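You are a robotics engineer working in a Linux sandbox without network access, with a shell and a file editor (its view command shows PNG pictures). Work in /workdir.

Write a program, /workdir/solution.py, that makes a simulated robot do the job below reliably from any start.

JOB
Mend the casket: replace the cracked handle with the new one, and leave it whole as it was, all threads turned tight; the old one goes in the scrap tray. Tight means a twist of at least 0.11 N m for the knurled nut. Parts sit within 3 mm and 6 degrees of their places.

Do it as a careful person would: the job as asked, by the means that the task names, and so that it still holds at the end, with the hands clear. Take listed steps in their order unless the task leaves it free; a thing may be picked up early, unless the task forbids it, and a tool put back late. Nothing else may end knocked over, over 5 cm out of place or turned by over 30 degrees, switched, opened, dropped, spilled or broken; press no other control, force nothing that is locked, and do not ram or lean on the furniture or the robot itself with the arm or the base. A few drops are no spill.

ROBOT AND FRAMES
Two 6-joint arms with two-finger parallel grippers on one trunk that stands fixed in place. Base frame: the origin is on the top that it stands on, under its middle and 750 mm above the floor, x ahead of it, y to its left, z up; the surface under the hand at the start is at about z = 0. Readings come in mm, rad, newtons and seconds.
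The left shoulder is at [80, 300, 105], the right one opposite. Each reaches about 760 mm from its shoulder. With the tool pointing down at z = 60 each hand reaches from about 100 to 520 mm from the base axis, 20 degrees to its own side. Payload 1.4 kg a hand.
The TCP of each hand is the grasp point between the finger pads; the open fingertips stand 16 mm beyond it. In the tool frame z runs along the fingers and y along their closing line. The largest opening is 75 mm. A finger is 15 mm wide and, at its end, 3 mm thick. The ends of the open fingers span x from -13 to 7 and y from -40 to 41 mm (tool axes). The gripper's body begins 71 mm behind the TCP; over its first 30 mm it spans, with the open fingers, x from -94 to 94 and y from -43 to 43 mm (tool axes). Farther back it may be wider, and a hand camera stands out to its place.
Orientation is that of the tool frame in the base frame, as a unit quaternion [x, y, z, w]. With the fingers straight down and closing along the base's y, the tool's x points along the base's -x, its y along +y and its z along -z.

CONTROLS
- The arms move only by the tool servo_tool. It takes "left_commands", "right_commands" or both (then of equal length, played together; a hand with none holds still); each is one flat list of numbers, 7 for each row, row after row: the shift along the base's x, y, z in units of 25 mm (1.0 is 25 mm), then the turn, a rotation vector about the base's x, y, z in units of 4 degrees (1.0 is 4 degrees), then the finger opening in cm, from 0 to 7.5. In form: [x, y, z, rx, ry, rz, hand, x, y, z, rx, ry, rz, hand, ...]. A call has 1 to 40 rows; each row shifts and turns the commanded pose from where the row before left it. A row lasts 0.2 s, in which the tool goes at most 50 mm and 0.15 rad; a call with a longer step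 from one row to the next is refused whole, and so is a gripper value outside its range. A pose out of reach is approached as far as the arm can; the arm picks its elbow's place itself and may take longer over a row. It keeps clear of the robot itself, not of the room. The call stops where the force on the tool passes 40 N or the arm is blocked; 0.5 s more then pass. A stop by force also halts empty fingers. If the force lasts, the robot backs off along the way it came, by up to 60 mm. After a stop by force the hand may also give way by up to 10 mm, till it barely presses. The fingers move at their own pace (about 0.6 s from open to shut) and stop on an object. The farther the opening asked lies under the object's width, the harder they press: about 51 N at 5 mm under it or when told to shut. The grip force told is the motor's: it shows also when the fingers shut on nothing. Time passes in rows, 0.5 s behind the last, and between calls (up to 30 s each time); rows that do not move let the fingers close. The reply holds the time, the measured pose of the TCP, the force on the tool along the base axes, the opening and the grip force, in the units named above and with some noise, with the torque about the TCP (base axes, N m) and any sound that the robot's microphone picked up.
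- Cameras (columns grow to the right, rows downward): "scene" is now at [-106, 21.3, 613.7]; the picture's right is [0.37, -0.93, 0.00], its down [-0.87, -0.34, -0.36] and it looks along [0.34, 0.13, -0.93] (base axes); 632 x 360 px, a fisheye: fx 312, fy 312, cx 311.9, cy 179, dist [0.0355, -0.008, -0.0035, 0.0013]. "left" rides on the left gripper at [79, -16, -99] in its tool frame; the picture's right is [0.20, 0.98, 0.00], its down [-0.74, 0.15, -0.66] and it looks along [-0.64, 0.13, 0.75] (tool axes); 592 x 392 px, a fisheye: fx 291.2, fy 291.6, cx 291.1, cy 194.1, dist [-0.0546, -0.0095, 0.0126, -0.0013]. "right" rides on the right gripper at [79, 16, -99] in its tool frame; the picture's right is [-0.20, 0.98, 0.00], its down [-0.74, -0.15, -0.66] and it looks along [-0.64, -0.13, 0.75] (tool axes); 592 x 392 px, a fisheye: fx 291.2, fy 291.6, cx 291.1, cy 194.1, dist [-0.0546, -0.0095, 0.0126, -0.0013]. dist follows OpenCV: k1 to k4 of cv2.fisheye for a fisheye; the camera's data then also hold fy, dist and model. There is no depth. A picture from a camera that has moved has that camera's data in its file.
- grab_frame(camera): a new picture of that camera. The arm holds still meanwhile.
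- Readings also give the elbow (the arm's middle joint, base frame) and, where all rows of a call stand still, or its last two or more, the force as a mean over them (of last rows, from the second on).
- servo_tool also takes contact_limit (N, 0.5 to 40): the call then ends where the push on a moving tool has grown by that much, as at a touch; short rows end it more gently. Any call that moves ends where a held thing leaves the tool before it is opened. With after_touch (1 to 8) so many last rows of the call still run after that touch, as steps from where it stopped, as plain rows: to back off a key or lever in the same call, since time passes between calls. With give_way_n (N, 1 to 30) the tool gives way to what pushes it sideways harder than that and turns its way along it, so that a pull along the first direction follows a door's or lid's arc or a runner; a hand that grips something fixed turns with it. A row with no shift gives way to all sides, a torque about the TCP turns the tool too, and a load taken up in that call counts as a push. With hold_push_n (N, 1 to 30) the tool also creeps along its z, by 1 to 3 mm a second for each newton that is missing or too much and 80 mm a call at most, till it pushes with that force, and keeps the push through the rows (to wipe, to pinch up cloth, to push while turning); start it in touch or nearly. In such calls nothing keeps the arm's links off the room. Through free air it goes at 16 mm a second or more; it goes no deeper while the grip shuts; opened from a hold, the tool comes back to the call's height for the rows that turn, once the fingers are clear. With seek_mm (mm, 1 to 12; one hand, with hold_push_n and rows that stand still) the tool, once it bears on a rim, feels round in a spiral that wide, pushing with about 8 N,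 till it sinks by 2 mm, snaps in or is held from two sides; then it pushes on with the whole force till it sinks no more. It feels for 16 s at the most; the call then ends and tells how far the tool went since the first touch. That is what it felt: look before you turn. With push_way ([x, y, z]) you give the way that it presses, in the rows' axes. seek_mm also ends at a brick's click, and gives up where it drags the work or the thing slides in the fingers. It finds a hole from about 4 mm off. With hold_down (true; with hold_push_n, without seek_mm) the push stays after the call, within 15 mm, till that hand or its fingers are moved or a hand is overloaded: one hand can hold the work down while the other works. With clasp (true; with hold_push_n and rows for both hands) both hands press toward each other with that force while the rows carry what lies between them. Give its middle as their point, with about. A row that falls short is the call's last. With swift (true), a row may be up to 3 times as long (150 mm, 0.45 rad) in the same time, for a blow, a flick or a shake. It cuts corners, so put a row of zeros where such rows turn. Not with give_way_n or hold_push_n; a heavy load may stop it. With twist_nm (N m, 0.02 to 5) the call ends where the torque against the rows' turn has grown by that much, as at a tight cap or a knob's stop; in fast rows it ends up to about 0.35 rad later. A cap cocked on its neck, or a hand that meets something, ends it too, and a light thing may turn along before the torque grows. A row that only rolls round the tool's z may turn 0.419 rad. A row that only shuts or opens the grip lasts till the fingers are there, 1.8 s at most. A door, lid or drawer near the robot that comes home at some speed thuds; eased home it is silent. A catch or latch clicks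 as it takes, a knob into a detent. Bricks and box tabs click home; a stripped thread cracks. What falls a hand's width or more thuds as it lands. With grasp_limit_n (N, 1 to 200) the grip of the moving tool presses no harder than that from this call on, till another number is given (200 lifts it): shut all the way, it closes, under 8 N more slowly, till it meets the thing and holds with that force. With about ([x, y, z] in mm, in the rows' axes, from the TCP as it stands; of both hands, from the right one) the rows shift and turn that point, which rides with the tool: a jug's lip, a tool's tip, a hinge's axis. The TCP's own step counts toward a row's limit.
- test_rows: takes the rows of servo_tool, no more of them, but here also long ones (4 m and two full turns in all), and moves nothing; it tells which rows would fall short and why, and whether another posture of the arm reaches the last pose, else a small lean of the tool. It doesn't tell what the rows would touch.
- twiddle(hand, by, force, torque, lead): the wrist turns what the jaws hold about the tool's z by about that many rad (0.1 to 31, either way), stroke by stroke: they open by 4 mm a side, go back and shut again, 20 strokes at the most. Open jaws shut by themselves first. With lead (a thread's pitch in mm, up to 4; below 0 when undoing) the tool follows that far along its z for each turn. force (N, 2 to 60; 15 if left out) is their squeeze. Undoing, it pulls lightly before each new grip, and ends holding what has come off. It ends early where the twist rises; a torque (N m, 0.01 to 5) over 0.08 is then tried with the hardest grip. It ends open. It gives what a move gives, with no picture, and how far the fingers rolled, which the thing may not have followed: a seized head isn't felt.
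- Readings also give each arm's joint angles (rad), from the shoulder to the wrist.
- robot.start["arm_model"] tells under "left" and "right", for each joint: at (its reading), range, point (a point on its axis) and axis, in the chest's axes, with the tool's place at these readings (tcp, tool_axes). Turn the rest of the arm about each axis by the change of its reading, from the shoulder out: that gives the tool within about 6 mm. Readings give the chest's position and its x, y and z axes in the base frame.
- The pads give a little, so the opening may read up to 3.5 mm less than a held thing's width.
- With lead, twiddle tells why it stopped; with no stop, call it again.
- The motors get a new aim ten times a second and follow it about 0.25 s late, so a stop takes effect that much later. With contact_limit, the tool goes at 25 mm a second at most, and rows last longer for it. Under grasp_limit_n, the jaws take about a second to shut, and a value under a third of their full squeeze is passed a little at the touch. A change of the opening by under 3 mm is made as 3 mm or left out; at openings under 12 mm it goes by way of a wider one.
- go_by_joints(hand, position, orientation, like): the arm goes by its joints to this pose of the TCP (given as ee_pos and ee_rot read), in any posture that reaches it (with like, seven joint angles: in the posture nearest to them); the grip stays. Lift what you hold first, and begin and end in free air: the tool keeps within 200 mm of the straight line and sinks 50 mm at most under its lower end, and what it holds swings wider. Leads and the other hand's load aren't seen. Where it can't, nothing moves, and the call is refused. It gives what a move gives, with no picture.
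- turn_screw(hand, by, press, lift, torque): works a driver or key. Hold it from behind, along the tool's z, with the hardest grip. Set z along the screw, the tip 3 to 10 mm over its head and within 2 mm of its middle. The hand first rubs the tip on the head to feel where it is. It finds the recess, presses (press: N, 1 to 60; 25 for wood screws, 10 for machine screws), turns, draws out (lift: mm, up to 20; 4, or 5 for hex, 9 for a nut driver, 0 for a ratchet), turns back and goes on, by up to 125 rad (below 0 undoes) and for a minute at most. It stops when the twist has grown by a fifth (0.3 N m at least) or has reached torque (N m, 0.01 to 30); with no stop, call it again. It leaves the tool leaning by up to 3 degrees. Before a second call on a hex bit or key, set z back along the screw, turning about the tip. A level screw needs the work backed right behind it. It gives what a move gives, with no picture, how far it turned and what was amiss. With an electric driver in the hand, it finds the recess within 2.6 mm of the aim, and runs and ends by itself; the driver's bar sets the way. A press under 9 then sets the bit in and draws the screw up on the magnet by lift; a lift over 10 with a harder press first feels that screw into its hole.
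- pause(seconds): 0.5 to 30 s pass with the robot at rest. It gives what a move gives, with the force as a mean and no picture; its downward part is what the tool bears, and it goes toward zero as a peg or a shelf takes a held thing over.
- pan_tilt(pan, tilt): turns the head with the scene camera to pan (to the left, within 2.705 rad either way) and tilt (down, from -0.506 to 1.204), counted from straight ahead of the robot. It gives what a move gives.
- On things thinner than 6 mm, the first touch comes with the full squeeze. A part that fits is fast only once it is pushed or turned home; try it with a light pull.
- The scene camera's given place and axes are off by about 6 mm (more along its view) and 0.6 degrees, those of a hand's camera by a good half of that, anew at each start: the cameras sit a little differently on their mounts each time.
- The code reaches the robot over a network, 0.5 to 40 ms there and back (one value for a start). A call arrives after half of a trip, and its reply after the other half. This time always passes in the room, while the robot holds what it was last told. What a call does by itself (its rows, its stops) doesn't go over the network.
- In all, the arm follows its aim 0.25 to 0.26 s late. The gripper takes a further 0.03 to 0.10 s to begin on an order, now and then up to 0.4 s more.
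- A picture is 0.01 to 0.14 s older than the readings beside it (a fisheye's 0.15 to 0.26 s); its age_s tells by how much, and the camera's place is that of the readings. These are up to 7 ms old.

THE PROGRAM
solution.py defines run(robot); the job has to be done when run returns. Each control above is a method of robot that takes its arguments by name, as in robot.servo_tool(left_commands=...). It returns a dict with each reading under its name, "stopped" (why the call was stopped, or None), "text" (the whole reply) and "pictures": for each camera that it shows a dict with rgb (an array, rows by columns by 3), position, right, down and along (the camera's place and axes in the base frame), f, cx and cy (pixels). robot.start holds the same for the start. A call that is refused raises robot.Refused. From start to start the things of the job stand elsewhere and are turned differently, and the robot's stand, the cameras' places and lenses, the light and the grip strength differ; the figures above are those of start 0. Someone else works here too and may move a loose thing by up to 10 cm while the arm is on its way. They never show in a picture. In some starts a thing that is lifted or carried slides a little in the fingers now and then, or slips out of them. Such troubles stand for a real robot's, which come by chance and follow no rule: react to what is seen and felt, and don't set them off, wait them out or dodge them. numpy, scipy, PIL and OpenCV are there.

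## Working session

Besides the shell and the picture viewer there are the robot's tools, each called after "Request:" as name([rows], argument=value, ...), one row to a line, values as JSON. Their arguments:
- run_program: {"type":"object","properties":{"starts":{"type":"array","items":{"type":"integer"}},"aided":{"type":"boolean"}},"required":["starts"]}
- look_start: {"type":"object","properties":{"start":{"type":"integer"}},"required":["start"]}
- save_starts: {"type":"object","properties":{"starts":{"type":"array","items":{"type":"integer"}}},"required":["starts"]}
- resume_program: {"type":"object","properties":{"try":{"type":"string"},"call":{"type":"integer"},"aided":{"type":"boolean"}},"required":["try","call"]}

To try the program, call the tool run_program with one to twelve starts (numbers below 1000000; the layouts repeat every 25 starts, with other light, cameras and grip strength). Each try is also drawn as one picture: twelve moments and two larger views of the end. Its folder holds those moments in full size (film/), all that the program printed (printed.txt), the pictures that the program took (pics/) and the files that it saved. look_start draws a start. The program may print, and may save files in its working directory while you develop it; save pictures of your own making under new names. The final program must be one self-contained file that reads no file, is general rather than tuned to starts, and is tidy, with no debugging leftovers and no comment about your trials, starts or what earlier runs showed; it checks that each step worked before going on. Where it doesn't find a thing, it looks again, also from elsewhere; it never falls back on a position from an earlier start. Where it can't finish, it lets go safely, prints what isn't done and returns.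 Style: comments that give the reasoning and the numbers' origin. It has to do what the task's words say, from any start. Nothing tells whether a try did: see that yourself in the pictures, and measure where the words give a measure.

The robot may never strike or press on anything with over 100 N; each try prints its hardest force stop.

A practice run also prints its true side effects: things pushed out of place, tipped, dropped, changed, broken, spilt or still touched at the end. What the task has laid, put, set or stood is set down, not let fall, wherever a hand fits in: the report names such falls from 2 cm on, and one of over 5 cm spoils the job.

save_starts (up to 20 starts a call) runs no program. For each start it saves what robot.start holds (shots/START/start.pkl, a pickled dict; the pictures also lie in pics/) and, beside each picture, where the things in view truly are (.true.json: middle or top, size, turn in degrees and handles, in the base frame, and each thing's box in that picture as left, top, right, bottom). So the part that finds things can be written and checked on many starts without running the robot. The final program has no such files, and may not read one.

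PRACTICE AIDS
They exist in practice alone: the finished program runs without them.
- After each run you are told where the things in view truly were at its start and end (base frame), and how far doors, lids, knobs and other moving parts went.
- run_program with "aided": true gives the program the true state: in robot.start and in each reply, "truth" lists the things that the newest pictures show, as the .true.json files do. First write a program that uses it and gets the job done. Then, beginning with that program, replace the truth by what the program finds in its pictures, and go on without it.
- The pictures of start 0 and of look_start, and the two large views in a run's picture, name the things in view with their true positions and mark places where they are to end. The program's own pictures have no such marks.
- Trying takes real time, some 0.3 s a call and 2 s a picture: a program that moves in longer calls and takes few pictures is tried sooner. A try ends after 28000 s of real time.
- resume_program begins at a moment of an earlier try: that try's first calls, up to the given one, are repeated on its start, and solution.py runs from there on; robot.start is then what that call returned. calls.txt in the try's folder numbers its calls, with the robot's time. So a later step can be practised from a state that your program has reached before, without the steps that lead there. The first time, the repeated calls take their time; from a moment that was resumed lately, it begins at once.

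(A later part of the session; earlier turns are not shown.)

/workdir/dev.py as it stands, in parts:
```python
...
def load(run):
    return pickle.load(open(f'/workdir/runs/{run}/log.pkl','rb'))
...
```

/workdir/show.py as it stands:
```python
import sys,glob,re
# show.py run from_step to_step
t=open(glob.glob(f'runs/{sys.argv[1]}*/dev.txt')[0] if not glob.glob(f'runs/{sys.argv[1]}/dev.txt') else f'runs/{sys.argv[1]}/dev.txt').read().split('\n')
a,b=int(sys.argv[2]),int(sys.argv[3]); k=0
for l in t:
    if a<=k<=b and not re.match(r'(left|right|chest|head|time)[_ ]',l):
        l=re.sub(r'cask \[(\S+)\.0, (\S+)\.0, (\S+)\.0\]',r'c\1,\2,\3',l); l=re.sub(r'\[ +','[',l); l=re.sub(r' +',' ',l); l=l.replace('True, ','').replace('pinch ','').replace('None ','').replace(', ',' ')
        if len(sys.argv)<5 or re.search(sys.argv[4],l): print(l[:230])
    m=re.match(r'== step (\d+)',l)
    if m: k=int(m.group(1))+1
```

Request:
run_program(starts=[7,100,101,111,114,115,116,117,118,119,122,124], aided=true)

```text
start 7: the program ran to its end; ended at 424 s after 1297 calls; force stops 0; side effects: none; picture: runs/024_start7/film.png
truly, at the start (base frame, mm): green casket middle [332.0, 116.0, 42.0], turned -84.0 degrees; new handle middle [154.0, 261.0, 18.0], turned -100.0 degrees; handle collar middle [325.0, 196.0, 71.0], turned -84.0 degrees; knurled nut middle [325.0, 196.0, 81.0], turned -84.0 degrees; knurled nut middle [342.0, 36.0, 81.0], turned -84.0 degrees; cracked handle middle [333.0, 116.0, 79.0], turned -84.0 degrees; scrap tray top [245.0, 417.0, 4.0], turned -90.0 degrees; red box bag middle [395.0, -330.0, 56.0], turned -90.0 degrees; corner guard middle [352.0, -138.0, 21.0], turned 180.0 degrees; leaflet middle [576.0, 199.0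, 133.0], turned -79.0 degrees; corner guard middle [292.0, -138.0, 21.0], turned 180.0 degrees; leather rosette middle [417.0, -105.0, 27.0], turned -90.0 degrees; scrap tray middle [245.0, 417.0, 13.0], turned -90.0 degrees; peg board middle [357.0, -105.0, 15.0], turned -90.0 degrees; leaflet middle [639.0, -330.0, 133.0], turned -90.0 degrees; corner guard middle [352.0, -72.0, 21.0], turned 90.0 degrees
truly, at the end (base frame, mm): green casket middle [330.0, 117.0, 42.0], turned -84.0 degrees; new handle middle [154.0, 261.0, 18.0], turned -100.0 degrees; handle collar middle [289.0, 165.0, 66.0], turned -83.0 degrees; handle collar middle [299.0, 65.0, 66.0], turned -84.0 degrees; knurled nut middle [362.0, 174.0, 69.0], turned -95.0 degrees; knurled nut middle [373.0, 74.0, 69.0], turned -99.0 degrees; cracked handle middle [243.0, 418.0, 22.0], turned 1.0 degrees; scrap tray top [245.0, 417.0, 4.0], turned -90.0 degrees; scrap tray middle [245.0, 417.0, 13.0], turned -90.0 degrees; red box bag middle [395.0, -330.0, 56.0], turned -90.0 degrees; black spindle nut middle [290.0, 560.0, 8.0], turned -90.0 degrees; beeswax stick middle [370.0, 570.0, 28.0], turned -82.0 degrees; brass spacer middle [215.0, 565.0, 6.0], turned -90.0 degrees; felt buff middle [310.0, 640.0, 9.0], turned -90.0 degrees; steel collar middle [145.0, 590.0, 5.0], turned -90.0 degrees; grooved burnisher middle [220.0, 645.0, 16.0], turned -90.0 degrees
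Trouble: the right arm has no way to [337. 113. 135.]
Trouble: the new handle is out of reach
Trouble: the new handle is out of reach
FAILED 6 fitting the new handle
FAILED 6 fitting the new handle
real 397 cpu 40 calls 1298

start 100: the program ran to its end; ended at 947 s after 656 calls; force stops 0; side effects: none; picture: runs/024_start100/film.png
truly, at the start (base frame, mm): green casket middle [201.0, 122.0, 42.0], turned -92.0 degrees; new handle middle [387.0, 112.0, 18.0], turned 56.0 degrees; handle collar middle [199.0, 42.0, 71.0], turned -92.0 degrees; knurled nut middle [205.0, 202.0, 81.0], turned -92.0 degrees; knurled nut middle [199.0, 42.0, 81.0], turned -92.0 degrees; cracked handle middle [202.0, 122.0, 79.0], turned -92.0 degrees; scrap tray top [245.0, 367.0, 4.0], turned -90.0 degrees; red box bag middle [395.0, -380.0, 56.0], turned -90.0 degrees; corner guard middle [352.0, -188.0, 21.0], turned 180.0 degrees; leather rosette middle [417.0, -155.0, 27.0], turned -90.0 degrees; corner guard middle [292.0, -188.0, 21.0], turned 180.0 degrees; peg board middle [357.0, -155.0, 15.0], turned -90.0 degrees; scrap tray middle [245.0, 367.0, 13.0], turned -90.0 degrees; corner guard middle [352.0, -122.0, 21.0], turned 90.0 degrees; corner guard middle [292.0, -122.0, 21.0], turned 90.0 degrees; beeswax stick middle [370.0, 520.0, 28.0], turned -82.0 degrees
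truly, at the end (base frame, mm): green casket middle [202.0, 121.0, 42.0], turned -92.0 degrees; new handle middle [204.0, 120.0, 79.0], turned -93.0 degrees; handle collar middle [207.0, 202.0, 71.0], turned -92.0 degrees; handle collar middle [199.0, 42.0, 71.0], turned -95.0 degrees; knurled nut middle [207.0, 201.0, 81.0], turned -127.0 degrees; knurled nut middle [200.0, 41.0, 81.0], turned -133.0 degrees; cracked handle middle [242.0, 368.0, 22.0], turned 1.0 degrees; scrap tray top [245.0, 367.0, 4.0], turned -90.0 degrees; red box bag middle [395.0, -380.0, 56.0], turned -90.0 degrees; scrap tray middle [245.0, 367.0, 13.0], turned -90.0 degrees; black spindle nut middle [290.0, 510.0, 8.0], turned -90.0 degrees; beeswax stick middle [370.0, 520.0, 28.0], turned -82.0 degrees; corner guard middle [292.0, -188.0, 21.0], turned 180.0 degrees; corner guard middle [352.0, -188.0, 21.0], turned 180.0 degrees; steel collar middle [135.0, 610.0, 5.0], turned -90.0 degrees; peg board middle [357.0, -155.0, 15.0], turned -90.0 degrees
== step 11 done at call 656
real 576 cpu 24 calls 657

start 101: the program ran to its end; ended at 1153 s after 795 calls; force stops 1, the hardest at 40 N; side effects: none; picture: runs/024_start101/film.png
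truly, at the start (base frame, mm): green casket middle [379.0, 109.0, 42.0], turned -70.0 degrees; new handle middle [386.0, -76.0, 18.0], turned -173.0 degrees; handle collar middle [352.0, 184.0, 71.0], turned -70.0 degrees; handle collar middle [408.0, 34.0, 71.0], turned -70.0 degrees; knurled nut middle [352.0, 184.0, 81.0], turned -70.0 degrees; knurled nut middle [408.0, 34.0, 81.0], turned -70.0 degrees; cracked handle middle [380.0, 109.0, 79.0], turned -70.0 degrees; scrap tray top [245.0, 317.0, 4.0], turned -90.0 degrees; corner guard middle [352.0, -238.0, 21.0], turned 180.0 degrees; leather rosette middle [417.0, -205.0, 27.0], turned -90.0 degrees; peg board middle [357.0, -205.0, 15.0], turned -90.0 degrees; corner guard middle [292.0, -238.0, 21.0], turned 180.0 degrees; red box bag middle [395.0, -430.0, 56.0], turned -90.0 degrees; corner guard middle [352.0, -172.0, 21.0], turned 90.0 degrees; scrap tray middle [245.0, 317.0, 13.0], turned -90.0 degrees; corner guard middle [292.0, -172.0, 21.0], turned 90.0 degrees
truly, at the end (base frame, mm): green casket middle [377.0, 111.0, 42.0], turned -72.0 degrees; new handle middle [379.0, 111.0, 79.0], turned 108.0 degrees; handle collar middle [404.0, 36.0, 71.0], turned -72.0 degrees; knurled nut middle [353.0, 187.0, 81.0], turned -107.0 degrees; knurled nut middle [404.0, 36.0, 81.0], turned -109.0 degrees; cracked handle middle [243.0, 319.0, 22.0], turned 1.0 degrees; scrap tray top [245.0, 317.0, 4.0], turned -90.0 degrees; red box bag middle [395.0, -430.0, 56.0], turned -90.0 degrees; black spindle nut middle [290.0, 460.0, 8.0], turned -90.0 degrees; beeswax stick middle [370.0, 470.0, 28.0], turned -82.0 degrees; brass spacer middle [215.0, 465.0, 6.0], turned -90.0 degrees; scrap tray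 middle [245.0, 317.0, 13.0], turned -90.0 degrees; felt buff middle [310.0, 540.0, 9.0], turned -90.0 degrees; corner guard middle [292.0, -238.0, 21.0], turned 180.0 degrees; corner guard middle [352.0, -238.0, 21.0], turned 180.0 degrees; orange guide nut middle [390.0, 545.0, 8.0], turned -90.0 degrees
Trouble: the left arm was stopped: stopped in row 1 (left hand): the force on the tool passed its limit at 40
Trouble: the nut has slid in the fingers
== step 11 done at call 795
real 685 cpu 29 calls 796

start 111: the program ran to its end; ended at 1029 s after 697 calls; force stops 0; side effects: none; picture: runs/024_start111/film.png
truly, at the start (base frame, mm): green casket middle [378.0, 59.0, 42.0], turned -88.0 degrees; new handle middle [167.0, 48.0, 18.0], turned -169.0 degrees; handle collar middle [377.0, 139.0, 71.0], turned -88.0 degrees; handle collar middle [382.0, -21.0, 71.0], turned -88.0 degrees; knurled nut middle [377.0, 139.0, 81.0], turned -88.0 degrees; knurled nut middle [382.0, -21.0, 81.0], turned -88.0 degrees; cracked handle middle [379.0, 59.0, 79.0], turned -88.0 degrees; scrap tray top [245.0, 317.0, 4.0], turned -90.0 degrees; corner guard middle [352.0, -238.0, 21.0], turned 180.0 degrees; leather rosette middle [417.0, -205.0, 27.0], turned -90.0 degrees; peg board middle [357.0, -205.0, 15.0], turned -90.0 degrees; red box bag middle [395.0, -430.0, 56.0], turned -90.0 degrees; corner guard middle [292.0, -238.0, 21.0], turned 180.0 degrees; corner guard middle [352.0, -172.0, 21.0], turned 90.0 degrees; scrap tray middle [245.0, 317.0, 13.0], turned -90.0 degrees; corner guard middle [292.0, -172.0, 21.0], turned 90.0 degrees
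truly, at the end (base frame, mm): green casket middle [373.0, 63.0, 42.0], turned -89.0 degrees; new handle middle [374.0, 62.0, 79.0], turned 91.0 degrees; handle collar middle [376.0, -16.0, 71.0], turned -91.0 degrees; knurled nut middle [373.0, 143.0, 81.0], turned -118.0 degrees; knurled nut middle [375.0, -17.0, 81.0], turned -122.0 degrees; cracked handle middle [249.0, 318.0, 22.0], turned 1.0 degrees; scrap tray top [246.0, 317.0, 4.0], turned -90.0 degrees; red box bag middle [395.0, -430.0, 56.0], turned -90.0 degrees; black spindle nut middle [290.0, 460.0, 8.0], turned -90.0 degrees; beeswax stick middle [370.0, 470.0, 28.0], turned -82.0 degrees; brass spacer middle [215.0, 465.0, 6.0], turned -90.0 degrees; scrap tray middle [246.0, 317.0, 13.0], turned -90.0 degrees; felt buff middle [310.0, 540.0, 9.0], turned -90.0 degrees; corner guard middle [292.0, -238.0, 21.0], turned 180.0 degrees; corner guard middle [352.0, -238.0, 21.0], turned 180.0 degrees; orange guide nut middle [390.0, 545.0, 8.0], turned -90.0 degrees
== step 11 done at call 697
real 626 cpu 29 calls 698

start 114: the program ran to its end; ended at 966 s after 658 calls; force stops 0; side effects: none; picture: runs/024_start114/film.png
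truly, at the start (base frame, mm): green casket middle [360.0, 110.0, 42.0], turned -118.0 degrees; new handle middle [330.0, -89.0, 18.0], turned 169.0 degrees; handle collar middle [399.0, 180.0, 71.0], turned -118.0 degrees; handle collar middle [323.0, 39.0, 71.0], turned -118.0 degrees; knurled nut middle [399.0, 180.0, 81.0], turned -118.0 degrees; knurled nut middle [323.0, 39.0, 81.0], turned -118.0 degrees; cracked handle middle [361.0, 109.0, 79.0], turned -118.0 degrees; scrap tray top [245.0, 317.0, 4.0], turned -90.0 degrees; corner guard middle [352.0, -238.0, 21.0], turned 180.0 degrees; leather rosette middle [417.0, -205.0, 27.0], turned -90.0 degrees; peg board middle [357.0, -205.0, 15.0], turned -90.0 degrees; corner guard middle [292.0, -238.0, 21.0], turned 180.0 degrees; red box bag middle [395.0, -430.0, 56.0], turned -90.0 degrees; corner guard middle [352.0, -172.0, 21.0], turned 90.0 degrees; scrap tray middle [245.0, 317.0, 13.0], turned -90.0 degrees; corner guard middle [292.0, -172.0, 21.0], turned 90.0 degrees
truly, at the end (base frame, mm): green casket middle [359.0, 109.0, 42.0], turned -119.0 degrees; new handle middle [361.0, 109.0, 79.0], turned 61.0 degrees; handle collar middle [399.0, 178.0, 71.0], turned -120.0 degrees; handle collar middle [321.0, 39.0, 71.0], turned -119.0 degrees; knurled nut middle [399.0, 178.0, 81.0], turned -165.0 degrees; knurled nut middle [321.0, 38.0, 81.0], turned -160.0 degrees; cracked handle middle [248.0, 318.0, 22.0], turned -179.0 degrees; scrap tray top [245.0, 317.0, 4.0], turned -90.0 degrees; red box bag middle [395.0, -430.0, 56.0], turned -90.0 degrees; black spindle nut middle [290.0, 460.0, 8.0], turned -90.0 degrees; beeswax stick middle [370.0, 470.0, 28.0], turned -82.0 degrees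; scrap tray middle [245.0, 317.0, 13.0], turned -90.0 degrees; felt buff middle [310.0, 540.0, 9.0], turned -90.0 degrees; corner guard middle [292.0, -238.0, 21.0], turned 180.0 degrees; corner guard middle [352.0, -238.0, 21.0], turned 180.0 degrees; orange guide nut middle [390.0, 545.0, 8.0], turned -90.0 degrees
== step 11 done at call 658
real 584 cpu 24 calls 659

start 115: the program ran to its end; ended at 1089 s after 730 calls; force stops 0; side effects: none; picture: runs/024_start115/film.png
truly, at the start (base frame, mm): green casket middle [375.0, 125.0, 42.0], turned -117.0 degrees; new handle middle [243.0, -45.0, 18.0], turned 7.0 degrees; handle collar middle [412.0, 196.0, 71.0], turned -117.0 degrees; handle collar middle [340.0, 53.0, 71.0], turned -117.0 degrees; knurled nut middle [412.0, 196.0, 81.0], turned -117.0 degrees; knurled nut middle [340.0, 53.0, 81.0], turned -117.0 degrees; cracked handle middle [376.0, 125.0, 79.0], turned -117.0 degrees; scrap tray top [245.0, 317.0, 4.0], turned -90.0 degrees; corner guard middle [352.0, -238.0, 21.0], turned 180.0 degrees; leather rosette middle [417.0, -205.0, 27.0], turned -90.0 degrees; red box bag middle [395.0, -430.0, 56.0], turned -90.0 degrees; peg board middle [357.0, -205.0, 15.0], turned -90.0 degrees; corner guard middle [292.0, -238.0, 21.0], turned 180.0 degrees; corner guard middle [352.0, -172.0, 21.0], turned 90.0 degrees; scrap tray middle [245.0, 317.0, 13.0], turned -90.0 degrees; corner guard middle [292.0, -172.0, 21.0], turned 90.0 degrees
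truly, at the end (base frame, mm): green casket middle [376.0, 126.0, 42.0], turned -117.0 degrees; new handle middle [377.0, 124.0, 79.0], turned 62.0 degrees; handle collar middle [413.0, 196.0, 71.0], turned -120.0 degrees; handle collar middle [339.0, 54.0, 71.0], turned -118.0 degrees; knurled nut middle [414.0, 196.0, 81.0], turned -164.0 degrees; knurled nut middle [340.0, 54.0, 81.0], turned -151.0 degrees; cracked handle middle [245.0, 320.0, 22.0], turned -180.0 degrees; scrap tray top [245.0, 317.0, 4.0], turned -90.0 degrees; red box bag middle [395.0, -430.0, 56.0], turned -90.0 degrees; black spindle nut middle [290.0, 460.0, 8.0], turned -90.0 degrees; beeswax stick middle [370.0, 470.0, 28.0], turned -82.0 degrees; scrap tray middle [245.0, 317.0, 13.0], turned -90.0 degrees; felt buff middle [310.0, 540.0, 9.0], turned -90.0 degrees; corner guard middle [292.0, -238.0, 21.0], turned 180.0 degrees; corner guard middle [352.0, -238.0, 21.0], turned 180.0 degrees; orange guide nut middle [390.0, 545.0, 8.0], turned -90.0 degrees
== step 11 done at call 730
real 650 cpu 26 calls 731

start 116: the program ran to its end; ended at 889 s after 587 calls; force stops 0; side effects: none; picture: runs/024_start116/film.png
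truly, at the start (base frame, mm): green casket middle [373.0, 259.0, 42.0], turned -106.0 degrees; new handle middle [208.0, 19.0, 18.0], turned 19.0 degrees; handle collar middle [396.0, 336.0, 71.0], turned -106.0 degrees; handle collar middle [352.0, 182.0, 71.0], turned -106.0 degrees; knurled nut middle [396.0, 336.0, 81.0], turned -106.0 degrees; knurled nut middle [352.0, 182.0, 81.0], turned -106.0 degrees; cracked handle middle [374.0, 259.0, 79.0], turned -106.0 degrees; scrap tray top [200.0, 207.0, 4.0], turned -169.0 degrees; red box bag middle [395.0, -330.0, 56.0], turned -90.0 degrees; corner guard middle [352.0, -138.0, 21.0], turned 180.0 degrees; leaflet middle [592.0, 202.0, 133.0], turned -92.0 degrees; corner guard middle [292.0, -138.0, 21.0], turned 180.0 degrees; leather rosette middle [417.0, -105.0, 27.0], turned -90.0 degrees; peg board middle [357.0, -105.0, 15.0], turned -90.0 degrees; leaflet middle [639.0, -330.0, 133.0], turned -90.0 degrees; scrap tray middle [200.0, 207.0, 13.0], turned -169.0 degrees
truly, at the end (base frame, mm): green casket middle [372.0, 262.0, 42.0], turned -105.0 degrees; new handle middle [374.0, 262.0, 79.0], turned 75.0 degrees; handle collar middle [394.0, 339.0, 71.0], turned -108.0 degrees; handle collar middle [352.0, 185.0, 71.0], turned -105.0 degrees; knurled nut middle [394.0, 338.0, 81.0], turned -152.0 degrees; knurled nut middle [352.0, 184.0, 81.0], turned -159.0 degrees; cracked handle middle [200.0, 208.0, 22.0], turned 101.0 degrees; scrap tray top [200.0, 207.0, 4.0], turned -169.0 degrees; red box bag middle [395.0, -330.0, 56.0], turned -90.0 degrees; black spindle nut middle [290.0, 560.0, 8.0], turned -90.0 degrees; beeswax stick middle [370.0, 570.0, 28.0], turned -82.0 degrees; scrap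 tray middle [200.0, 207.0, 13.0], turned -169.0 degrees; felt buff middle [310.0, 640.0, 9.0], turned -90.0 degrees; steel collar middle [145.0, 590.0, 5.0], turned -90.0 degrees; grooved burnisher middle [220.0, 645.0, 16.0], turned -90.0 degrees; corner guard middle [292.0, -138.0, 21.0], turned 180.0 degrees
== step 11 done at call 587
real 545 cpu 22 calls 588

start 117: the program ran to its end; ended at 810 s after 541 calls; force stops 0; side effects: none; picture: runs/024_start117/film.png
truly, at the start (base frame, mm): green casket middle [226.0, 90.0, 42.0], turned -73.0 degrees; new handle middle [363.0, 16.0, 18.0], turned -99.0 degrees; knurled nut middle [203.0, 166.0, 81.0], turned -73.0 degrees; knurled nut middle [251.0, 14.0, 81.0], turned -73.0 degrees; cracked handle middle [227.0, 90.0, 79.0], turned -73.0 degrees; scrap tray top [245.0, 317.0, 4.0], turned -90.0 degrees; corner guard middle [352.0, -238.0, 21.0], turned 180.0 degrees; leather rosette middle [417.0, -205.0, 27.0], turned -90.0 degrees; peg board middle [357.0, -205.0, 15.0], turned -90.0 degrees; red box bag middle [395.0, -430.0, 56.0], turned -90.0 degrees; corner guard middle [292.0, -238.0, 21.0], turned 180.0 degrees; corner guard middle [352.0, -172.0, 21.0], turned 90.0 degrees; scrap tray middle [245.0, 317.0, 13.0], turned -90.0 degrees; corner guard middle [292.0, -172.0, 21.0], turned 90.0 degrees; beeswax stick middle [370.0, 470.0, 28.0], turned -82.0 degrees; black spindle nut middle [290.0, 460.0, 8.0], turned -90.0 degrees
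truly, at the end (base frame, mm): green casket middle [227.0, 90.0, 42.0], turned -73.0 degrees; new handle middle [228.0, 91.0, 79.0], turned -72.0 degrees; handle collar middle [251.0, 15.0, 71.0], turned -73.0 degrees; knurled nut middle [204.0, 167.0, 81.0], turned -111.0 degrees; knurled nut middle [252.0, 15.0, 81.0], turned -121.0 degrees; cracked handle middle [242.0, 318.0, 22.0], turned 1.0 degrees; scrap tray top [245.0, 317.0, 4.0], turned -90.0 degrees; red box bag middle [395.0, -430.0, 56.0], turned -90.0 degrees; black spindle nut middle [290.0, 460.0, 8.0], turned -90.0 degrees; beeswax stick middle [370.0, 470.0, 28.0], turned -82.0 degrees; scrap tray middle [245.0, 317.0, 13.0], turned -90.0 degrees; felt buff middle [310.0, 540.0, 9.0], turned -90.0 degrees; corner guard middle [292.0, -238.0, 21.0], turned 180.0 degrees; orange guide nut middle [390.0, 545.0, 8.0], turned -90.0 degrees; corner guard middle [352.0, -238.0, 21.0], turned 180.0 degrees; steel collar middle [135.0, 560.0, 5.0], turned -90.0 degrees
== step 11 done at call 541
real 508 cpu 21 calls 542

start 118: the program ran to its end; ended at 985 s after 662 calls; force stops 0; side effects: none; picture: runs/024_start118/film.png
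truly, at the start (base frame, mm): green casket middle [376.0, 132.0, 42.0], turned -119.0 degrees; new handle middle [311.0, -73.0, 18.0], turned -174.0 degrees; handle collar middle [416.0, 201.0, 71.0], turned -119.0 degrees; handle collar middle [338.0, 61.0, 71.0], turned -119.0 degrees; knurled nut middle [416.0, 201.0, 81.0], turned -119.0 degrees; knurled nut middle [338.0, 61.0, 81.0], turned -119.0 degrees; cracked handle middle [377.0, 131.0, 79.0], turned -119.0 degrees; scrap tray top [245.0, 317.0, 4.0], turned -90.0 degrees; corner guard middle [352.0, -238.0, 21.0], turned 180.0 degrees; leather rosette middle [417.0, -205.0, 27.0], turned -90.0 degrees; peg board middle [357.0, -205.0, 15.0], turned -90.0 degrees; red box bag middle [395.0, -430.0, 56.0], turned -90.0 degrees; corner guard middle [292.0, -238.0, 21.0], turned 180.0 degrees; corner guard middle [352.0, -172.0, 21.0], turned 90.0 degrees; scrap tray middle [245.0, 317.0, 13.0], turned -90.0 degrees; corner guard middle [292.0, -172.0, 21.0], turned 90.0 degrees
truly, at the end (base frame, mm): green casket middle [373.0, 132.0, 42.0], turned -120.0 degrees; new handle middle [374.0, 132.0, 79.0], turned 60.0 degrees; handle collar middle [414.0, 200.0, 71.0], turned -120.0 degrees; handle collar middle [334.0, 63.0, 71.0], turned -120.0 degrees; knurled nut middle [415.0, 201.0, 81.0], turned -166.0 degrees; knurled nut middle [334.0, 62.0, 81.0], turned -168.0 degrees; cracked handle middle [241.0, 318.0, 22.0], turned 1.0 degrees; scrap tray top [245.0, 317.0, 4.0], turned -90.0 degrees; red box bag middle [395.0, -430.0, 56.0], turned -90.0 degrees; black spindle nut middle [290.0, 460.0, 8.0], turned -90.0 degrees; beeswax stick middle [370.0, 470.0, 28.0], turned -82.0 degrees;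 scrap tray middle [245.0, 317.0, 13.0], turned -90.0 degrees; felt buff middle [310.0, 540.0, 9.0], turned -90.0 degrees; corner guard middle [292.0, -238.0, 21.0], turned 180.0 degrees; corner guard middle [352.0, -238.0, 21.0], turned 180.0 degrees; orange guide nut middle [390.0, 545.0, 8.0], turned -90.0 degrees
== step 11 done at call 662
real 589 cpu 24 calls 663

start 119: the program ran to its end; ended at 785 s after 523 calls; force stops 0; side effects: none; picture: runs/024_start119/film.png
truly, at the start (base frame, mm): green casket middle [194.0, 108.0, 42.0], turned -78.0 degrees; new handle middle [382.0, -39.0, 18.0], turned -64.0 degrees; knurled nut middle [179.0, 187.0, 81.0], turned -78.0 degrees; knurled nut middle [212.0, 30.0, 81.0], turned -78.0 degrees; cracked handle middle [196.0, 108.0, 79.0], turned -78.0 degrees; scrap tray top [245.0, 317.0, 4.0], turned -90.0 degrees; corner guard middle [352.0, -238.0, 21.0], turned 180.0 degrees; leather rosette middle [417.0, -205.0, 27.0], turned -90.0 degrees; peg board middle [357.0, -205.0, 15.0], turned -90.0 degrees; corner guard middle [292.0, -238.0, 21.0], turned 180.0 degrees; red box bag middle [395.0, -430.0, 56.0], turned -90.0 degrees; corner guard middle [352.0, -172.0, 21.0], turned 90.0 degrees; scrap tray middle [245.0, 317.0, 13.0], turned -90.0 degrees; corner guard middle [292.0, -172.0, 21.0], turned 90.0 degrees; beeswax stick middle [370.0, 470.0, 28.0], turned -82.0 degrees; black spindle nut middle [290.0, 460.0, 8.0], turned -90.0 degrees
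truly, at the end (base frame, mm): green casket middle [194.0, 109.0, 42.0], turned -77.0 degrees; new handle middle [196.0, 108.0, 79.0], turned -77.0 degrees; handle collar middle [178.0, 188.0, 71.0], turned -77.0 degrees; handle collar middle [213.0, 31.0, 71.0], turned -76.0 degrees; knurled nut middle [178.0, 187.0, 81.0], turned -146.0 degrees; knurled nut middle [213.0, 31.0, 81.0], turned -123.0 degrees; cracked handle middle [242.0, 319.0, 22.0], turned 1.0 degrees; scrap tray top [245.0, 317.0, 4.0], turned -90.0 degrees; red box bag middle [395.0, -430.0, 56.0], turned -90.0 degrees; black spindle nut middle [290.0, 460.0, 8.0], turned -90.0 degrees; beeswax stick middle [370.0, 470.0, 28.0], turned -82.0 degrees; brass spacer middle [215.0, 465.0, 6.0], turned -90.0 degrees; scrap tray middle [245.0, 317.0, 13.0], turned -90.0 degrees; felt buff middle [310.0, 540.0, 9.0], turned -90.0 degrees; corner guard middle [292.0, -238.0, 21.0], turned 180.0 degrees; corner guard middle [352.0, -238.0, 21.0], turned 180.0 degrees
== step 11 done at call 523
real 514 cpu 21 calls 524

start 122: the program ran to its end; ended at 839 s after 563 calls; force stops 0; side effects: none; picture: runs/024_start122/film.png
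truly, at the start (base frame, mm): green casket middle [323.0, 122.0, 42.0], turned -97.0 degrees; new handle middle [258.0, -90.0, 18.0], turned 2.0 degrees; handle collar middle [334.0, 201.0, 71.0], turned -97.0 degrees; knurled nut middle [334.0, 201.0, 81.0], turned -97.0 degrees; knurled nut middle [315.0, 42.0, 81.0], turned -97.0 degrees; cracked handle middle [324.0, 122.0, 79.0], turned -97.0 degrees; scrap tray top [245.0, 317.0, 4.0], turned -90.0 degrees; corner guard middle [352.0, -238.0, 21.0], turned 180.0 degrees; leather rosette middle [417.0, -205.0, 27.0], turned -90.0 degrees; peg board middle [357.0, -205.0, 15.0], turned -90.0 degrees; red box bag middle [395.0, -430.0, 56.0], turned -90.0 degrees; corner guard middle [292.0, -238.0, 21.0], turned 180.0 degrees; corner guard middle [352.0, -172.0, 21.0], turned 90.0 degrees; scrap tray middle [245.0, 317.0, 13.0], turned -90.0 degrees; corner guard middle [292.0, -172.0, 21.0], turned 90.0 degrees; beeswax stick middle [370.0, 470.0, 28.0], turned -82.0 degrees
truly, at the end (base frame, mm): green casket middle [325.0, 120.0, 42.0], turned -96.0 degrees; new handle middle [327.0, 119.0, 79.0], turned -97.0 degrees; handle collar middle [335.0, 200.0, 71.0], turned -95.0 degrees; handle collar middle [317.0, 41.0, 71.0], turned -97.0 degrees; knurled nut middle [335.0, 200.0, 81.0], turned -136.0 degrees; knurled nut middle [318.0, 41.0, 81.0], turned -149.0 degrees; cracked handle middle [239.0, 319.0, 22.0], turned 1.0 degrees; scrap tray top [245.0, 317.0, 4.0], turned -90.0 degrees; red box bag middle [395.0, -430.0, 56.0], turned -90.0 degrees; black spindle nut middle [290.0, 460.0, 8.0], turned -90.0 degrees; beeswax stick middle [370.0, 470.0, 28.0], turned -82.0 degrees; brass spacer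 middle [215.0, 465.0, 6.0], turned -90.0 degrees; scrap tray middle [245.0, 317.0, 13.0], turned -90.0 degrees; felt buff middle [310.0, 540.0, 9.0], turned -90.0 degrees; corner guard middle [292.0, -238.0, 21.0], turned 180.0 degrees; corner guard middle [352.0, -238.0, 21.0], turned 180.0 degrees
== step 11 done at call 563
real 527 cpu 22 calls 564

start 124: the program ran to its end; ended at 896 s after 594 calls; force stops 0; side effects: none; picture: runs/024_start124/film.png
truly, at the start (base frame, mm): green casket middle [212.0, 105.0, 42.0], turned -44.0 degrees; new handle middle [260.0, -83.0, 18.0], turned -4.0 degrees; knurled nut middle [155.0, 161.0, 81.0], turned -44.0 degrees; knurled nut middle [271.0, 50.0, 81.0], turned -44.0 degrees; cracked handle middle [213.0, 106.0, 79.0], turned -44.0 degrees; scrap tray top [245.0, 317.0, 4.0], turned -90.0 degrees; corner guard middle [352.0, -238.0, 21.0], turned 180.0 degrees; leather rosette middle [417.0, -205.0, 27.0], turned -90.0 degrees; peg board middle [357.0, -205.0, 15.0], turned -90.0 degrees; red box bag middle [395.0, -430.0, 56.0], turned -90.0 degrees; corner guard middle [292.0, -238.0, 21.0], turned 180.0 degrees; corner guard middle [352.0, -172.0, 21.0], turned 90.0 degrees; scrap tray middle [245.0, 317.0, 13.0], turned -90.0 degrees; corner guard middle [292.0, -172.0, 21.0], turned 90.0 degrees; beeswax stick middle [370.0, 470.0, 28.0], turned -82.0 degrees; black spindle nut middle [290.0, 460.0, 8.0], turned -90.0 degrees
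truly, at the end (base frame, mm): green casket middle [211.0, 104.0, 42.0], turned -44.0 degrees; new handle middle [212.0, 106.0, 79.0], turned -44.0 degrees; handle collar middle [269.0, 50.0, 71.0], turned -43.0 degrees; knurled nut middle [155.0, 161.0, 81.0], turned -86.0 degrees; knurled nut middle [269.0, 50.0, 81.0], turned -98.0 degrees; cracked handle middle [243.0, 318.0, 22.0], turned 0.0 degrees; scrap tray top [245.0, 317.0, 4.0], turned -90.0 degrees; red box bag middle [395.0, -430.0, 56.0], turned -90.0 degrees; black spindle nut middle [290.0, 460.0, 8.0], turned -90.0 degrees; beeswax stick middle [370.0, 470.0, 28.0], turned -82.0 degrees; brass spacer middle [215.0, 465.0, 6.0], turned -90.0 degrees; scrap tray middle [245.0, 317.0, 13.0], turned -90.0 degrees; felt buff middle [310.0, 540.0, 9.0], turned -90.0 degrees; corner guard middle [292.0, -238.0, 21.0], turned 180.0 degrees; corner guard middle [352.0, -238.0, 21.0], turned 180.0 degrees; orange guide nut middle [390.0, 545.0, 8.0], turned -90.0 degrees
== step 11 done at call 594
real 534 cpu 23 calls 595
```

```bash
cd /workdir && grep -n "Trouble" runs/024_start101/dev.txt; n=$(grep -n "Trouble" runs/024_start101/dev.txt | head -1 | cut -d: -f1); sed -n "$((n-22)),$((n+12))p" runs/024_start101/dev.txt | cut -c1-220; echo; n=$(grep -n "Trouble" runs/024_start101/dev.txt | tail -1 | cut -d: -f1); sed -n "$((n-14)),$((n+3))p" runs/024_start101/dev.txt | cut -c1-220
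```

```text
50:Trouble: the left arm was stopped: stopped in row 1 (left hand): the force on the tool passed its limit at 40 N (the readings are from after the stop); the commanded pose is now the measured one
443:Trouble: the nut has slid in the fingers
58 t125 turned 1.25 80.8 z89.7 [ 0.82 -0.37  0.23]  pinch [81.   0.6 90.8] w 23.7 F [ 7.4 -4.5  3.8] Mz -0.06 cask [377.0, 109.0, 42.0] -70.0 0 col[80  1 71]-70/0 nut[80  1 87]-147/0
62 t130 gripped (True, 568, 13, 5, 3) pinch [80.7 -1.  92.4] w 24.1 F [-4.1  2.5 -0.5] Mz 0.03 cask [377.0, 109.0, 42.0] -71.0 0 col[80  2 71]-71/0 nut[80  2 87]-146/0
63 t134 turned 2.70 81.0 z92.4 [ 1.12 -0.94 -0.25]  pinch [81.  -0.1 92.7] w 24.1 F [-6.1  7.4  0.3] Mz -0.04 cask [377.0, 109.0, 42.0] -71.0 0 col[80  2 71]-71/0 nut[80  1 88]9/1
65 t135 gently (True, 507, 6, 1, 3) pinch [79.1  1.2 91.9] w 24.1 F [-6.6  6.5  0.2] Mz -0.09 cask [377.0, 109.0, 42.0] -71.0 0 col[80  2 71]-71/0 nut[80  1 88]10/1
    sink -3 -0.9 lag 29 band 25
    sink -3 -4.2 lag 27 band 25
69 t138 pulled (True, 495, 9, 1, 3) pinch [79.2  1.1 96.2] w 24.1 F [ 6.3 -4.5  1.5] Mz -0.05 cask [377.0, 109.0, 42.0] -71.0 0 col[80  2 71]-71/0 nut[80  1 92]10/1
74 t145 above (True, 574, 30, 1, 3) pinch [49.  36.3 73.2] w 24.1 F [ 6.8 -2.3  1.8] Mz -0.07 cask [377.0, 109.0, 42.0] -71.0 0 nut[47 37 69]-67/0
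    sink 3 0.8 lag 29 band 25
    sink 3 1.0 lag 35 band 25
    sink 3 1.1 lag 41 band 25
    sink 3 1.3 lag 45 band 25
    sink 3 1.3 lag 50 band 25
    sink 3 1.3 lag 57 band 25
    touch 1.3 [-3.8  2.5  5.5]
    sink 3 -0.5 lag 33 band 25
    sink 3 -0.4 lag 39 band 25
    sink 3 -0.4 lag 45 band 25
    sink 3 -0.2 lag 49 band 25
    sink 3 -0.1 lag 53 band 25
    sink 3 -0.0 lag 54 band 25
    touch -0.0 [-7.9  4.4  4.4]
Trouble: the left arm was stopped: stopped in row 1 (left hand): the force on the tool passed its limit at 40 N (the readings are from after the stop); the commanded pose is now the measured one
94 t162 over (True, 601, 12, 2, 3) pinch [ 46.2  35.5 109.8] w 38.1 F [-8.1  6.3 -4.1] Mz -0.06 cask [377.0, 109.0, 42.0] -71.0 0 nut[48 37 69]-67/0
    sight nut [47.39 35.34 62.  ] [0.61]
== step 1 done at call 94
98 t166 over (True, 557, 11, 5, 3) pinch [-81.2  -4.8 113.9] w 38.1 F [ 5.1 -3.6  1.6] Mz 0.07 cask [377.0, 109.0, 42.0] -71.0 0 col[-80   0  71]-71/0 nut[-80   0  81]-71/0
    sight nut [-79.77  -0.13  75.  ] [0.47]
    on stud [-79.77  -0.12  74.98]
101 t172 over (True, 579, 8, 1, 3) pinch [-81.   -0.3 111.4] w 38.1 F [ 5.2 -2.2  2. ] Mz 0.07 cask [377.0, 109.0, 42.0] -71.0 0 col[-80   0  71]-71/0 nut[-80   0  81]-71/0
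    sink -4.7 -4.7 lag 25 band 25
105 t176 gauge (True, 605, 3, 0, 3) pinch [-79.8   0.   84.4] w 38.1 F [ 0.1 -0.3 -2.9] Mz -0.02 cask [377.0, 109.0, 42.0] -71.0 0 col[-80   0  71]-71/0 nut[-80   0  81]-71/0
    sight nut [-79.8    0.38  74.98] [0.5]
    on stud [-79.73   0.31  74.86]
108 t182 turned 3.60 75.6 z84.9 [-1.74  0.86 -0.94]  pinch [-80.4   0.5  85.4] w 23.3 F [ 4.  -2.1  2.7] Mz -0.04 cask [377.0, 109.0, 42.0] -71.0 0 col[-80   0  71]-71/0 nut[-80   0  82]127/0

531 t724 lining up (True, 642, 5, 0, 3) pinch [-80.7   1.   96.3] w 23.7 F [ 3.5 -0.8  0.8] Mz 0.04 cask [377.0, 109.0, 42.0] -71.0 0 col[-81   1  71]-70/0 nut[-81   2  95]-80/1
    in hand [ 0.33  0.23 -0.  ] [0.35]
    error [-0.49 -0.86  2.  ] -0.0 [88.69]
    sink 2.7 3.9 lag 18 band 24
    nudge 0 [-0.48 -0.86 -0.  ] drift [0.4  2.75 4.39]
    nudge 1 [-0.48 -0.52 -0.  ] drift [-0.26  5.16  4.38]
    nudge 2 [-0.26 -0.49  0.11] drift [-0.77  5.32  2.56]
    nudge 3 [ 0.53  0.08 -0.01] drift [1.25 6.3  3.54]
539 t736 lining up (True, 649, 12, 1, 3) pinch [-80.    0.3  92.9] w 23.7 F [-1.5  0.  -1.6] Mz 0.04 cask [377.0, 109.0, 42.0] -71.0 0 col[-81   1  71]-70/0 nut[-80   1  92]-80/0
    in hand [ 0.01  0.18 -0.  ] [0.37]
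    error [-0.09  0.12  2.  ] -0.0 [85.34]
    sink 4.3 4.7 lag 22 band 24
542 t739 lowered (True, 662, 7, 0, 3) pinch [-80.    0.1  88.5] w 23.7 F [-4.1  2.3  0.7] Mz 0.04 cask [377.0, 109.0, 42.0] -71.0 0 col[-81   1  71]-70/0 nut[-80   1  87]-81/0
    in hand [] 0.37743804
Trouble: the nut has slid in the fingers
    sink 3 0.1 lag 26 band 19
    sink 3 0.1 lag 32 band 19
    sink 3 0.3 lag 38 band 19
```

```bash
cd /workdir && python3 show.py 024_start7 6 6 | head -40; cat an37.py
```

```text
 measure new handle 0.94 0.83 [151.51 263.4 1.4 1.72]
 plan 1 [1.4 1.4 0.6 0.3 -46. ] [196.87 152.3 1.4 ]
580 t373 first (349 13 2 22) [-8.4 -0.2 136.8] w 74.9 F [-2.4 -3.7 -1.1] Mz -0.06 c330,117,42 -84.0 0 
Trouble: the right arm has no way to [337. 113. 135.]
 survey {'casket': array([304.  119.  1.61]) 'tray': array([289.  416.  0.07]) 'new handle': array([160.  269.  1.4])}
589 t386 first (609 32 2 22) [5. -28.5 137.8] w 74.9 F [-5.6 3.3 -3.8] Mz -0.07 c330,117,42 -84.0 0 
592 t389 first (548 9 1 3) [0.7 0.4 136.1] w 74.9 F [-4.2 3.3 -2.6] Mz 0.04 c330,117,42 -84.0 0 
 measure new handle 0.95 0.82 [151.9 265.29 1.4 1.86]
Trouble: the new handle is out of reach
 measure new handle 0.95 0.83 [151.49 264.09 1.4 1.95]
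Trouble: the new handle is out of reach
FAILED 6 fitting the new handle
real 397 cpu 40 calls 1298

from dev import *
import sys
run=sys.argv[1]; lo,hi=int(sys.argv[2]),int(sys.argv[3])
log=load(run); a=Arm(Fake(log[0][2]),'left')
pos,axes,_=a.forward(a.q); aim=a.q.copy()
for i,(n,kw,r) in enumerate(log[:hi+1]):
    if n=='go_by_joints': pos,axes=np.array(kw['position']),Rotation.from_quat(kw['orientation']).as_matrix()
    if n=='servo_tool' and 'left_commands' in kw:
        for row in np.array(kw['left_commands']).reshape(-1,7):
            pos=pos+25*row[:3]; axes=turned(np.radians(4*row[3:6]))@axes
            for _ in range(3):
                p,ax,j=a.forward(aim); aim=aim+np.linalg.solve(j,np.r_[pos-p,rotvec(axes@ax.T)])
    if i>=lo and n in('servo_tool','pause','go_by_joints'):
        q0=a.q.copy(); a.read(r)
        tr=[(t['centre'][2],t['yaw'],t['tilt']) for t in r.get('truth',[]) if t['name'] in sys.argv[4:] and 'centre' in t and np.linalg.norm(np.array(t['centre'][:2])-r['left_ee_pos'][:2])<45]
        print(i,n[:3],len(kw.get('left_commands',[]))//7,'p',np.array(r['left_ee_pos']),'dq',((a.q-q0)*1e3).round().astype(int),'lag',((aim-a.q)*1e3).round().astype(int),'F',a.force,a.width,tr,r['stopped'] or '',[l[-110:] for l in r['text'].split('\n') if 'reach' in l] or '')
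```

```bash
cd /workdir && python3 an37.py 024_start101 70 92; python3 - <<'E'
from dev import *
log=load('024_start101')
for i in range(84,90):
    n,kw,r=log[i]; print(i,n,np.array(kw.get('left_commands',[])).round(2),{k:v for k,v in kw.items() if 'commands' not in k}, r['left_joint angles'], r['left_moment'])
    if r['stopped']: print(r['text'][:900])
E
```

```text
70 ser 2 p [402.7  35.3 112.5] dq [ 650  249 -391  101  270 1320] lag [  0  27 -32  24  -1   1] F [-7.5  6.9 -4.9] 24.1 []  
71 ser 14 p [430.8  78.9 112.8] dq [ -125  -106   180  -288  -297 -1454] lag [ -4 -27 -26  22 -14 -22] F [-0.8 -1.1 -3.7] 24.1 []  
72 ser 5 p [427.   78.2  83.9] dq [   6   -9  128 -108    5   11] lag [  4 -24   6 -14  10   8] F [ 7.7 -3.2  2.1] 24.1 []  
73 pau 0 p [427.1  78.1  83.8] dq [ 0  0  0 -1  0  0] lag [  4 -25   6 -13  10   8] F [ 6.8 -2.3  1.8] 24.1 []  
75 ser 3 p [427.1  78.1  83. ] dq [ 0  3 -2  2 -1 -1] lag [ 1 29 -5  2  1  1] F [-6.3  2.9 -0.4] 24.1 []  
76 ser 1 p [427.2  78.2  82.8] dq [0 0 0 0 0 0] lag [ 1 35 -6  3  1  1] F [-7.2  4.1  1.4] 24.1 []  
77 ser 1 p [427.3  78.3  82.7] dq [-1  0  0  0 -1  0] lag [ 2 41 -6  3  2  2] F [-7.8  4.5  3.6] 24.1 []  
78 ser 1 p [427.1  78.   82.6] dq [ 1  2 -2  2  1  0] lag [ 1 45 -4  1  1  2] F [-7.7  4.9  2.9] 24.1 []  
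79 ser 1 p [427.2  78.1  82.5] dq [ 0  1 -1  0  0  1] lag [ 1 50 -3  1  1  1] F [-7.7  4.4  3.9] 24.1 []  
80 ser 1 p [427.2  78.   82.5] dq [ 0  0  1 -1  0 -1] lag [ 1 57 -4  1  1  2] F [-3.8  2.5  5.5] 24.1 []  
81 ser 3 p [427.3  77.9  83. ] dq [ 0  0 -1  0  0  0] lag [ 0 33 -6  4  0  0] F [-6.3  3.7  2.2] 24.1 []  
82 ser 1 p [427.5  78.3  82.9] dq [-1  0  0  0  0  0] lag [ 1 39 -6  4 -1  0] F [-2.5  2.6  4. ] 24.1 []  
83 ser 1 p [427.7  78.7  82.8] dq [-2  0  0  0 -1  0] lag [ 3 45 -6  4  1 -1] F [-5.5  2.9  4. ] 24.1 []  
84 ser 1 p [427.5  78.3  82.7] dq [ 1  1 -2  2  1  0] lag [ 2 49 -5  2  0  0] F [-7.9  3.4  2.8] 24.1 []  
85 ser 1 p [427.6  78.3  82.6] dq [ 0  2 -2  2  1  0] lag [ 2 53 -2  0 -1  0] F [-5.8  4.6  4.2] 24.1 []  
86 ser 1 p [427.9  78.5  82.5] dq [-1  5 -9  7 -2  1] lag [ 3 54  6 -6  1 -1] F [-7.9  4.4  4.4] 24.1 []  
87 ser 1 p [427.4  78.7  78.4] dq [ 1 11 -1  2  2 -1] lag [  0 -10  -6   2  -2   1] F [-1.4  0.7  2. ] 37.0 [] stopped in row 1 (left hand): the force on the tool passed its limit at 40 N (the readings are from after the stop); the commanded pose is now the measured one 
88 go_ 0 p [427.4  78.8  78.5] dq [0 0 0 0 0 0] lag [  0 -10  -6   2  -2   1] F [-1.9  1.   0.3] 37.0 []  
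89 ser 1 p [428.6  79.5  78.9] dq [-1  0 -2  0  4 -2] lag [ 2  0 -5  4 -4  2] F [-2.5  2.1 -2. ] 50.0 []  
90 ser 6 p [427.7  79.7 136.7] dq [   1   24 -269  240    0    0] lag [  1  36 -43  32  -4   1] F [-8.5  4.  -4.4] 50.0 []  
91 go_ 0 p [426.2  80.7 135.8] dq [0 1 2 6 1 0] lag [  1  35 -44  26  -5   1] F [ 0.   0.6 -0.2] 50.0 []  
92 ser 2 p [425.9  79.7 120.5] dq [  2  60 -37  32  19  82] lag [  9  27 -39  26  15  21] F [-7.6  5.6 -4.3] 38.1 []  
84 servo_tool [-0.01  0.   -0.1   0.04  0.07 -0.    0.  ] {'swift': True} [0.539, 0.571, 0.0, 1.243, 1.089, 1.536, -0.11] [-0.05, -0.08, -0.02]
85 servo_tool [-0.01  0.01 -0.1   0.04  0.07 -0.    0.  ] {'swift': True} [0.539, 0.572, 0.0, 1.241, 1.091, 1.536, -0.11] [-0.06, -0.09, -0.04]
86 servo_tool [-0.01  0.01 -0.1   0.04  0.07  0.    0.  ] {'swift': True} [0.539, 0.578, 0.0, 1.232, 1.098, 1.534, -0.11] [-0.05, -0.12, -0.01]
87 servo_tool [ 0.11 -0.03  1.02 -0.44 -0.68  0.05  3.71] {'swift': True} [0.539, 0.588, 0.0, 1.23, 1.1, 1.536, -0.11] [0.13, 0.02, 0.01]
time_s: 155.9
left_ee_pos: [427.4, 78.7, 78.4]
left_ee_rot: [0.319, 0.941, -0.041, 0.105]
left_ft_force: [-1.4, 0.7, 2.0]
left_moment: [0.13, 0.02, 0.01]
left_gripper_width: 37.0
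left_grip_force: 0.1
left_joint angles: [0.539, 0.588, 0.0, 1.23, 1.1, 1.536, -0.11]
left_elbow: [203.0, 214.1, 325.0]
right_ee_pos: [282.1, -408.5, 178.4]
right_ee_rot: [0.218, 0.971, -0.025, 0.095]
right_ft_force: [0.9, -0.1, -0.4]
right_moment: [0.0, -0.02, 0.01]
right_gripper_width: 75.1
right_grip_force: 0.1
right_joint angles: [-0.45, -0.087, 0.0, 1.679, 1.351, 1.576, -0.009]
right_elbow: [56.9, -299.0, 367.8]
left joints allow a turn about the tool's z of: [1.92, -2.269]
chest position: [-0.1, -0.0, 105.1]
chest axes: [[1.0, 0.0, 0.0001], [0.0, 1.0, 0.0], [-0.0001, 0.0, 1.0]]
head pan, tilt: [0.002, 1.199]
stops so far: 1, the hardest at 40 N
stopped in row 1 (left hand): the force on the tool passed its 
88 go_by_joints [] {'hand': 'left', 'position': [427.49802987931054, 78.66710606738906, 78.4928699415272], 'orientation': [0.3189467759234757, 0.941105303305884, -0.04075914838445901, 0.10455837623324965], 'like': [0.539, 0.588, 0.0, 1.23, 1.1, 1.536, -0.11]} [0.539, 0.588, 0.0, 1.23, 1.1, 1.536, -0.11] [-0.04, -0.06, 0.04]
89 servo_tool [ 0.02 -0.02  0.08 -0.02 -0.03 -0.01  5.  ] {'swift': True} [0.539, 0.588, 0.0, 1.229, 1.101, 1.539, -0.112] [0.01, -0.08, 0.01]
```

```bash
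cd /workdir && cat pic.py; python3 pic.py 2 2 024_start101:539,542:200,150,400,320
```

```text
# pic.py cols scale run:call ...   (call = index in log of the grab_frame; crop with run:call:x0,y0,x1,y1)
import sys,cv2,numpy as np,pickle,glob
cols=int(sys.argv[1]); sc=float(sys.argv[2]); logs={}; ims=[]
for a in sys.argv[3:]:
    f=a.split(':'); run=f[0]
    if run not in logs: logs[run]=pickle.load(open(f'runs/{run}/log.pkl','rb'))
    for c in f[1].split(','):
        i=int(c)
        while logs[run][i][0]!='grab_frame': i+=1
        im=list(logs[run][i][2]['pictures'].values())[0]['rgb'][...,::-1].copy()
        if len(f)>2: x0,y0,x1,y1=map(int,f[2].split(',')); im=im[y0:y1,x0:x1]
        im=cv2.resize(im,None,fx=sc,fy=sc,interpolation=cv2.INTER_CUBIC if sc>1 else cv2.INTER_AREA)
        cv2.putText(im,f'{run[4:]} {i}',(5,18),0,0.55,(0,255,255),1); ims.append(im)
H=max(i.shape[0] for i in ims); W=max(i.shape[1] for i in ims)
ims=[cv2.copyMakeBorder(i,0,H-i.shape[0],0,W-i.shape[1],0) for i in ims]
while len(ims)%cols: ims.append(ims[0]*0)
cv2.imwrite('pics/m1.png',np.vstack([np.hstack(ims[i:i+cols]) for i in range(0,len(ims),cols)]))
```

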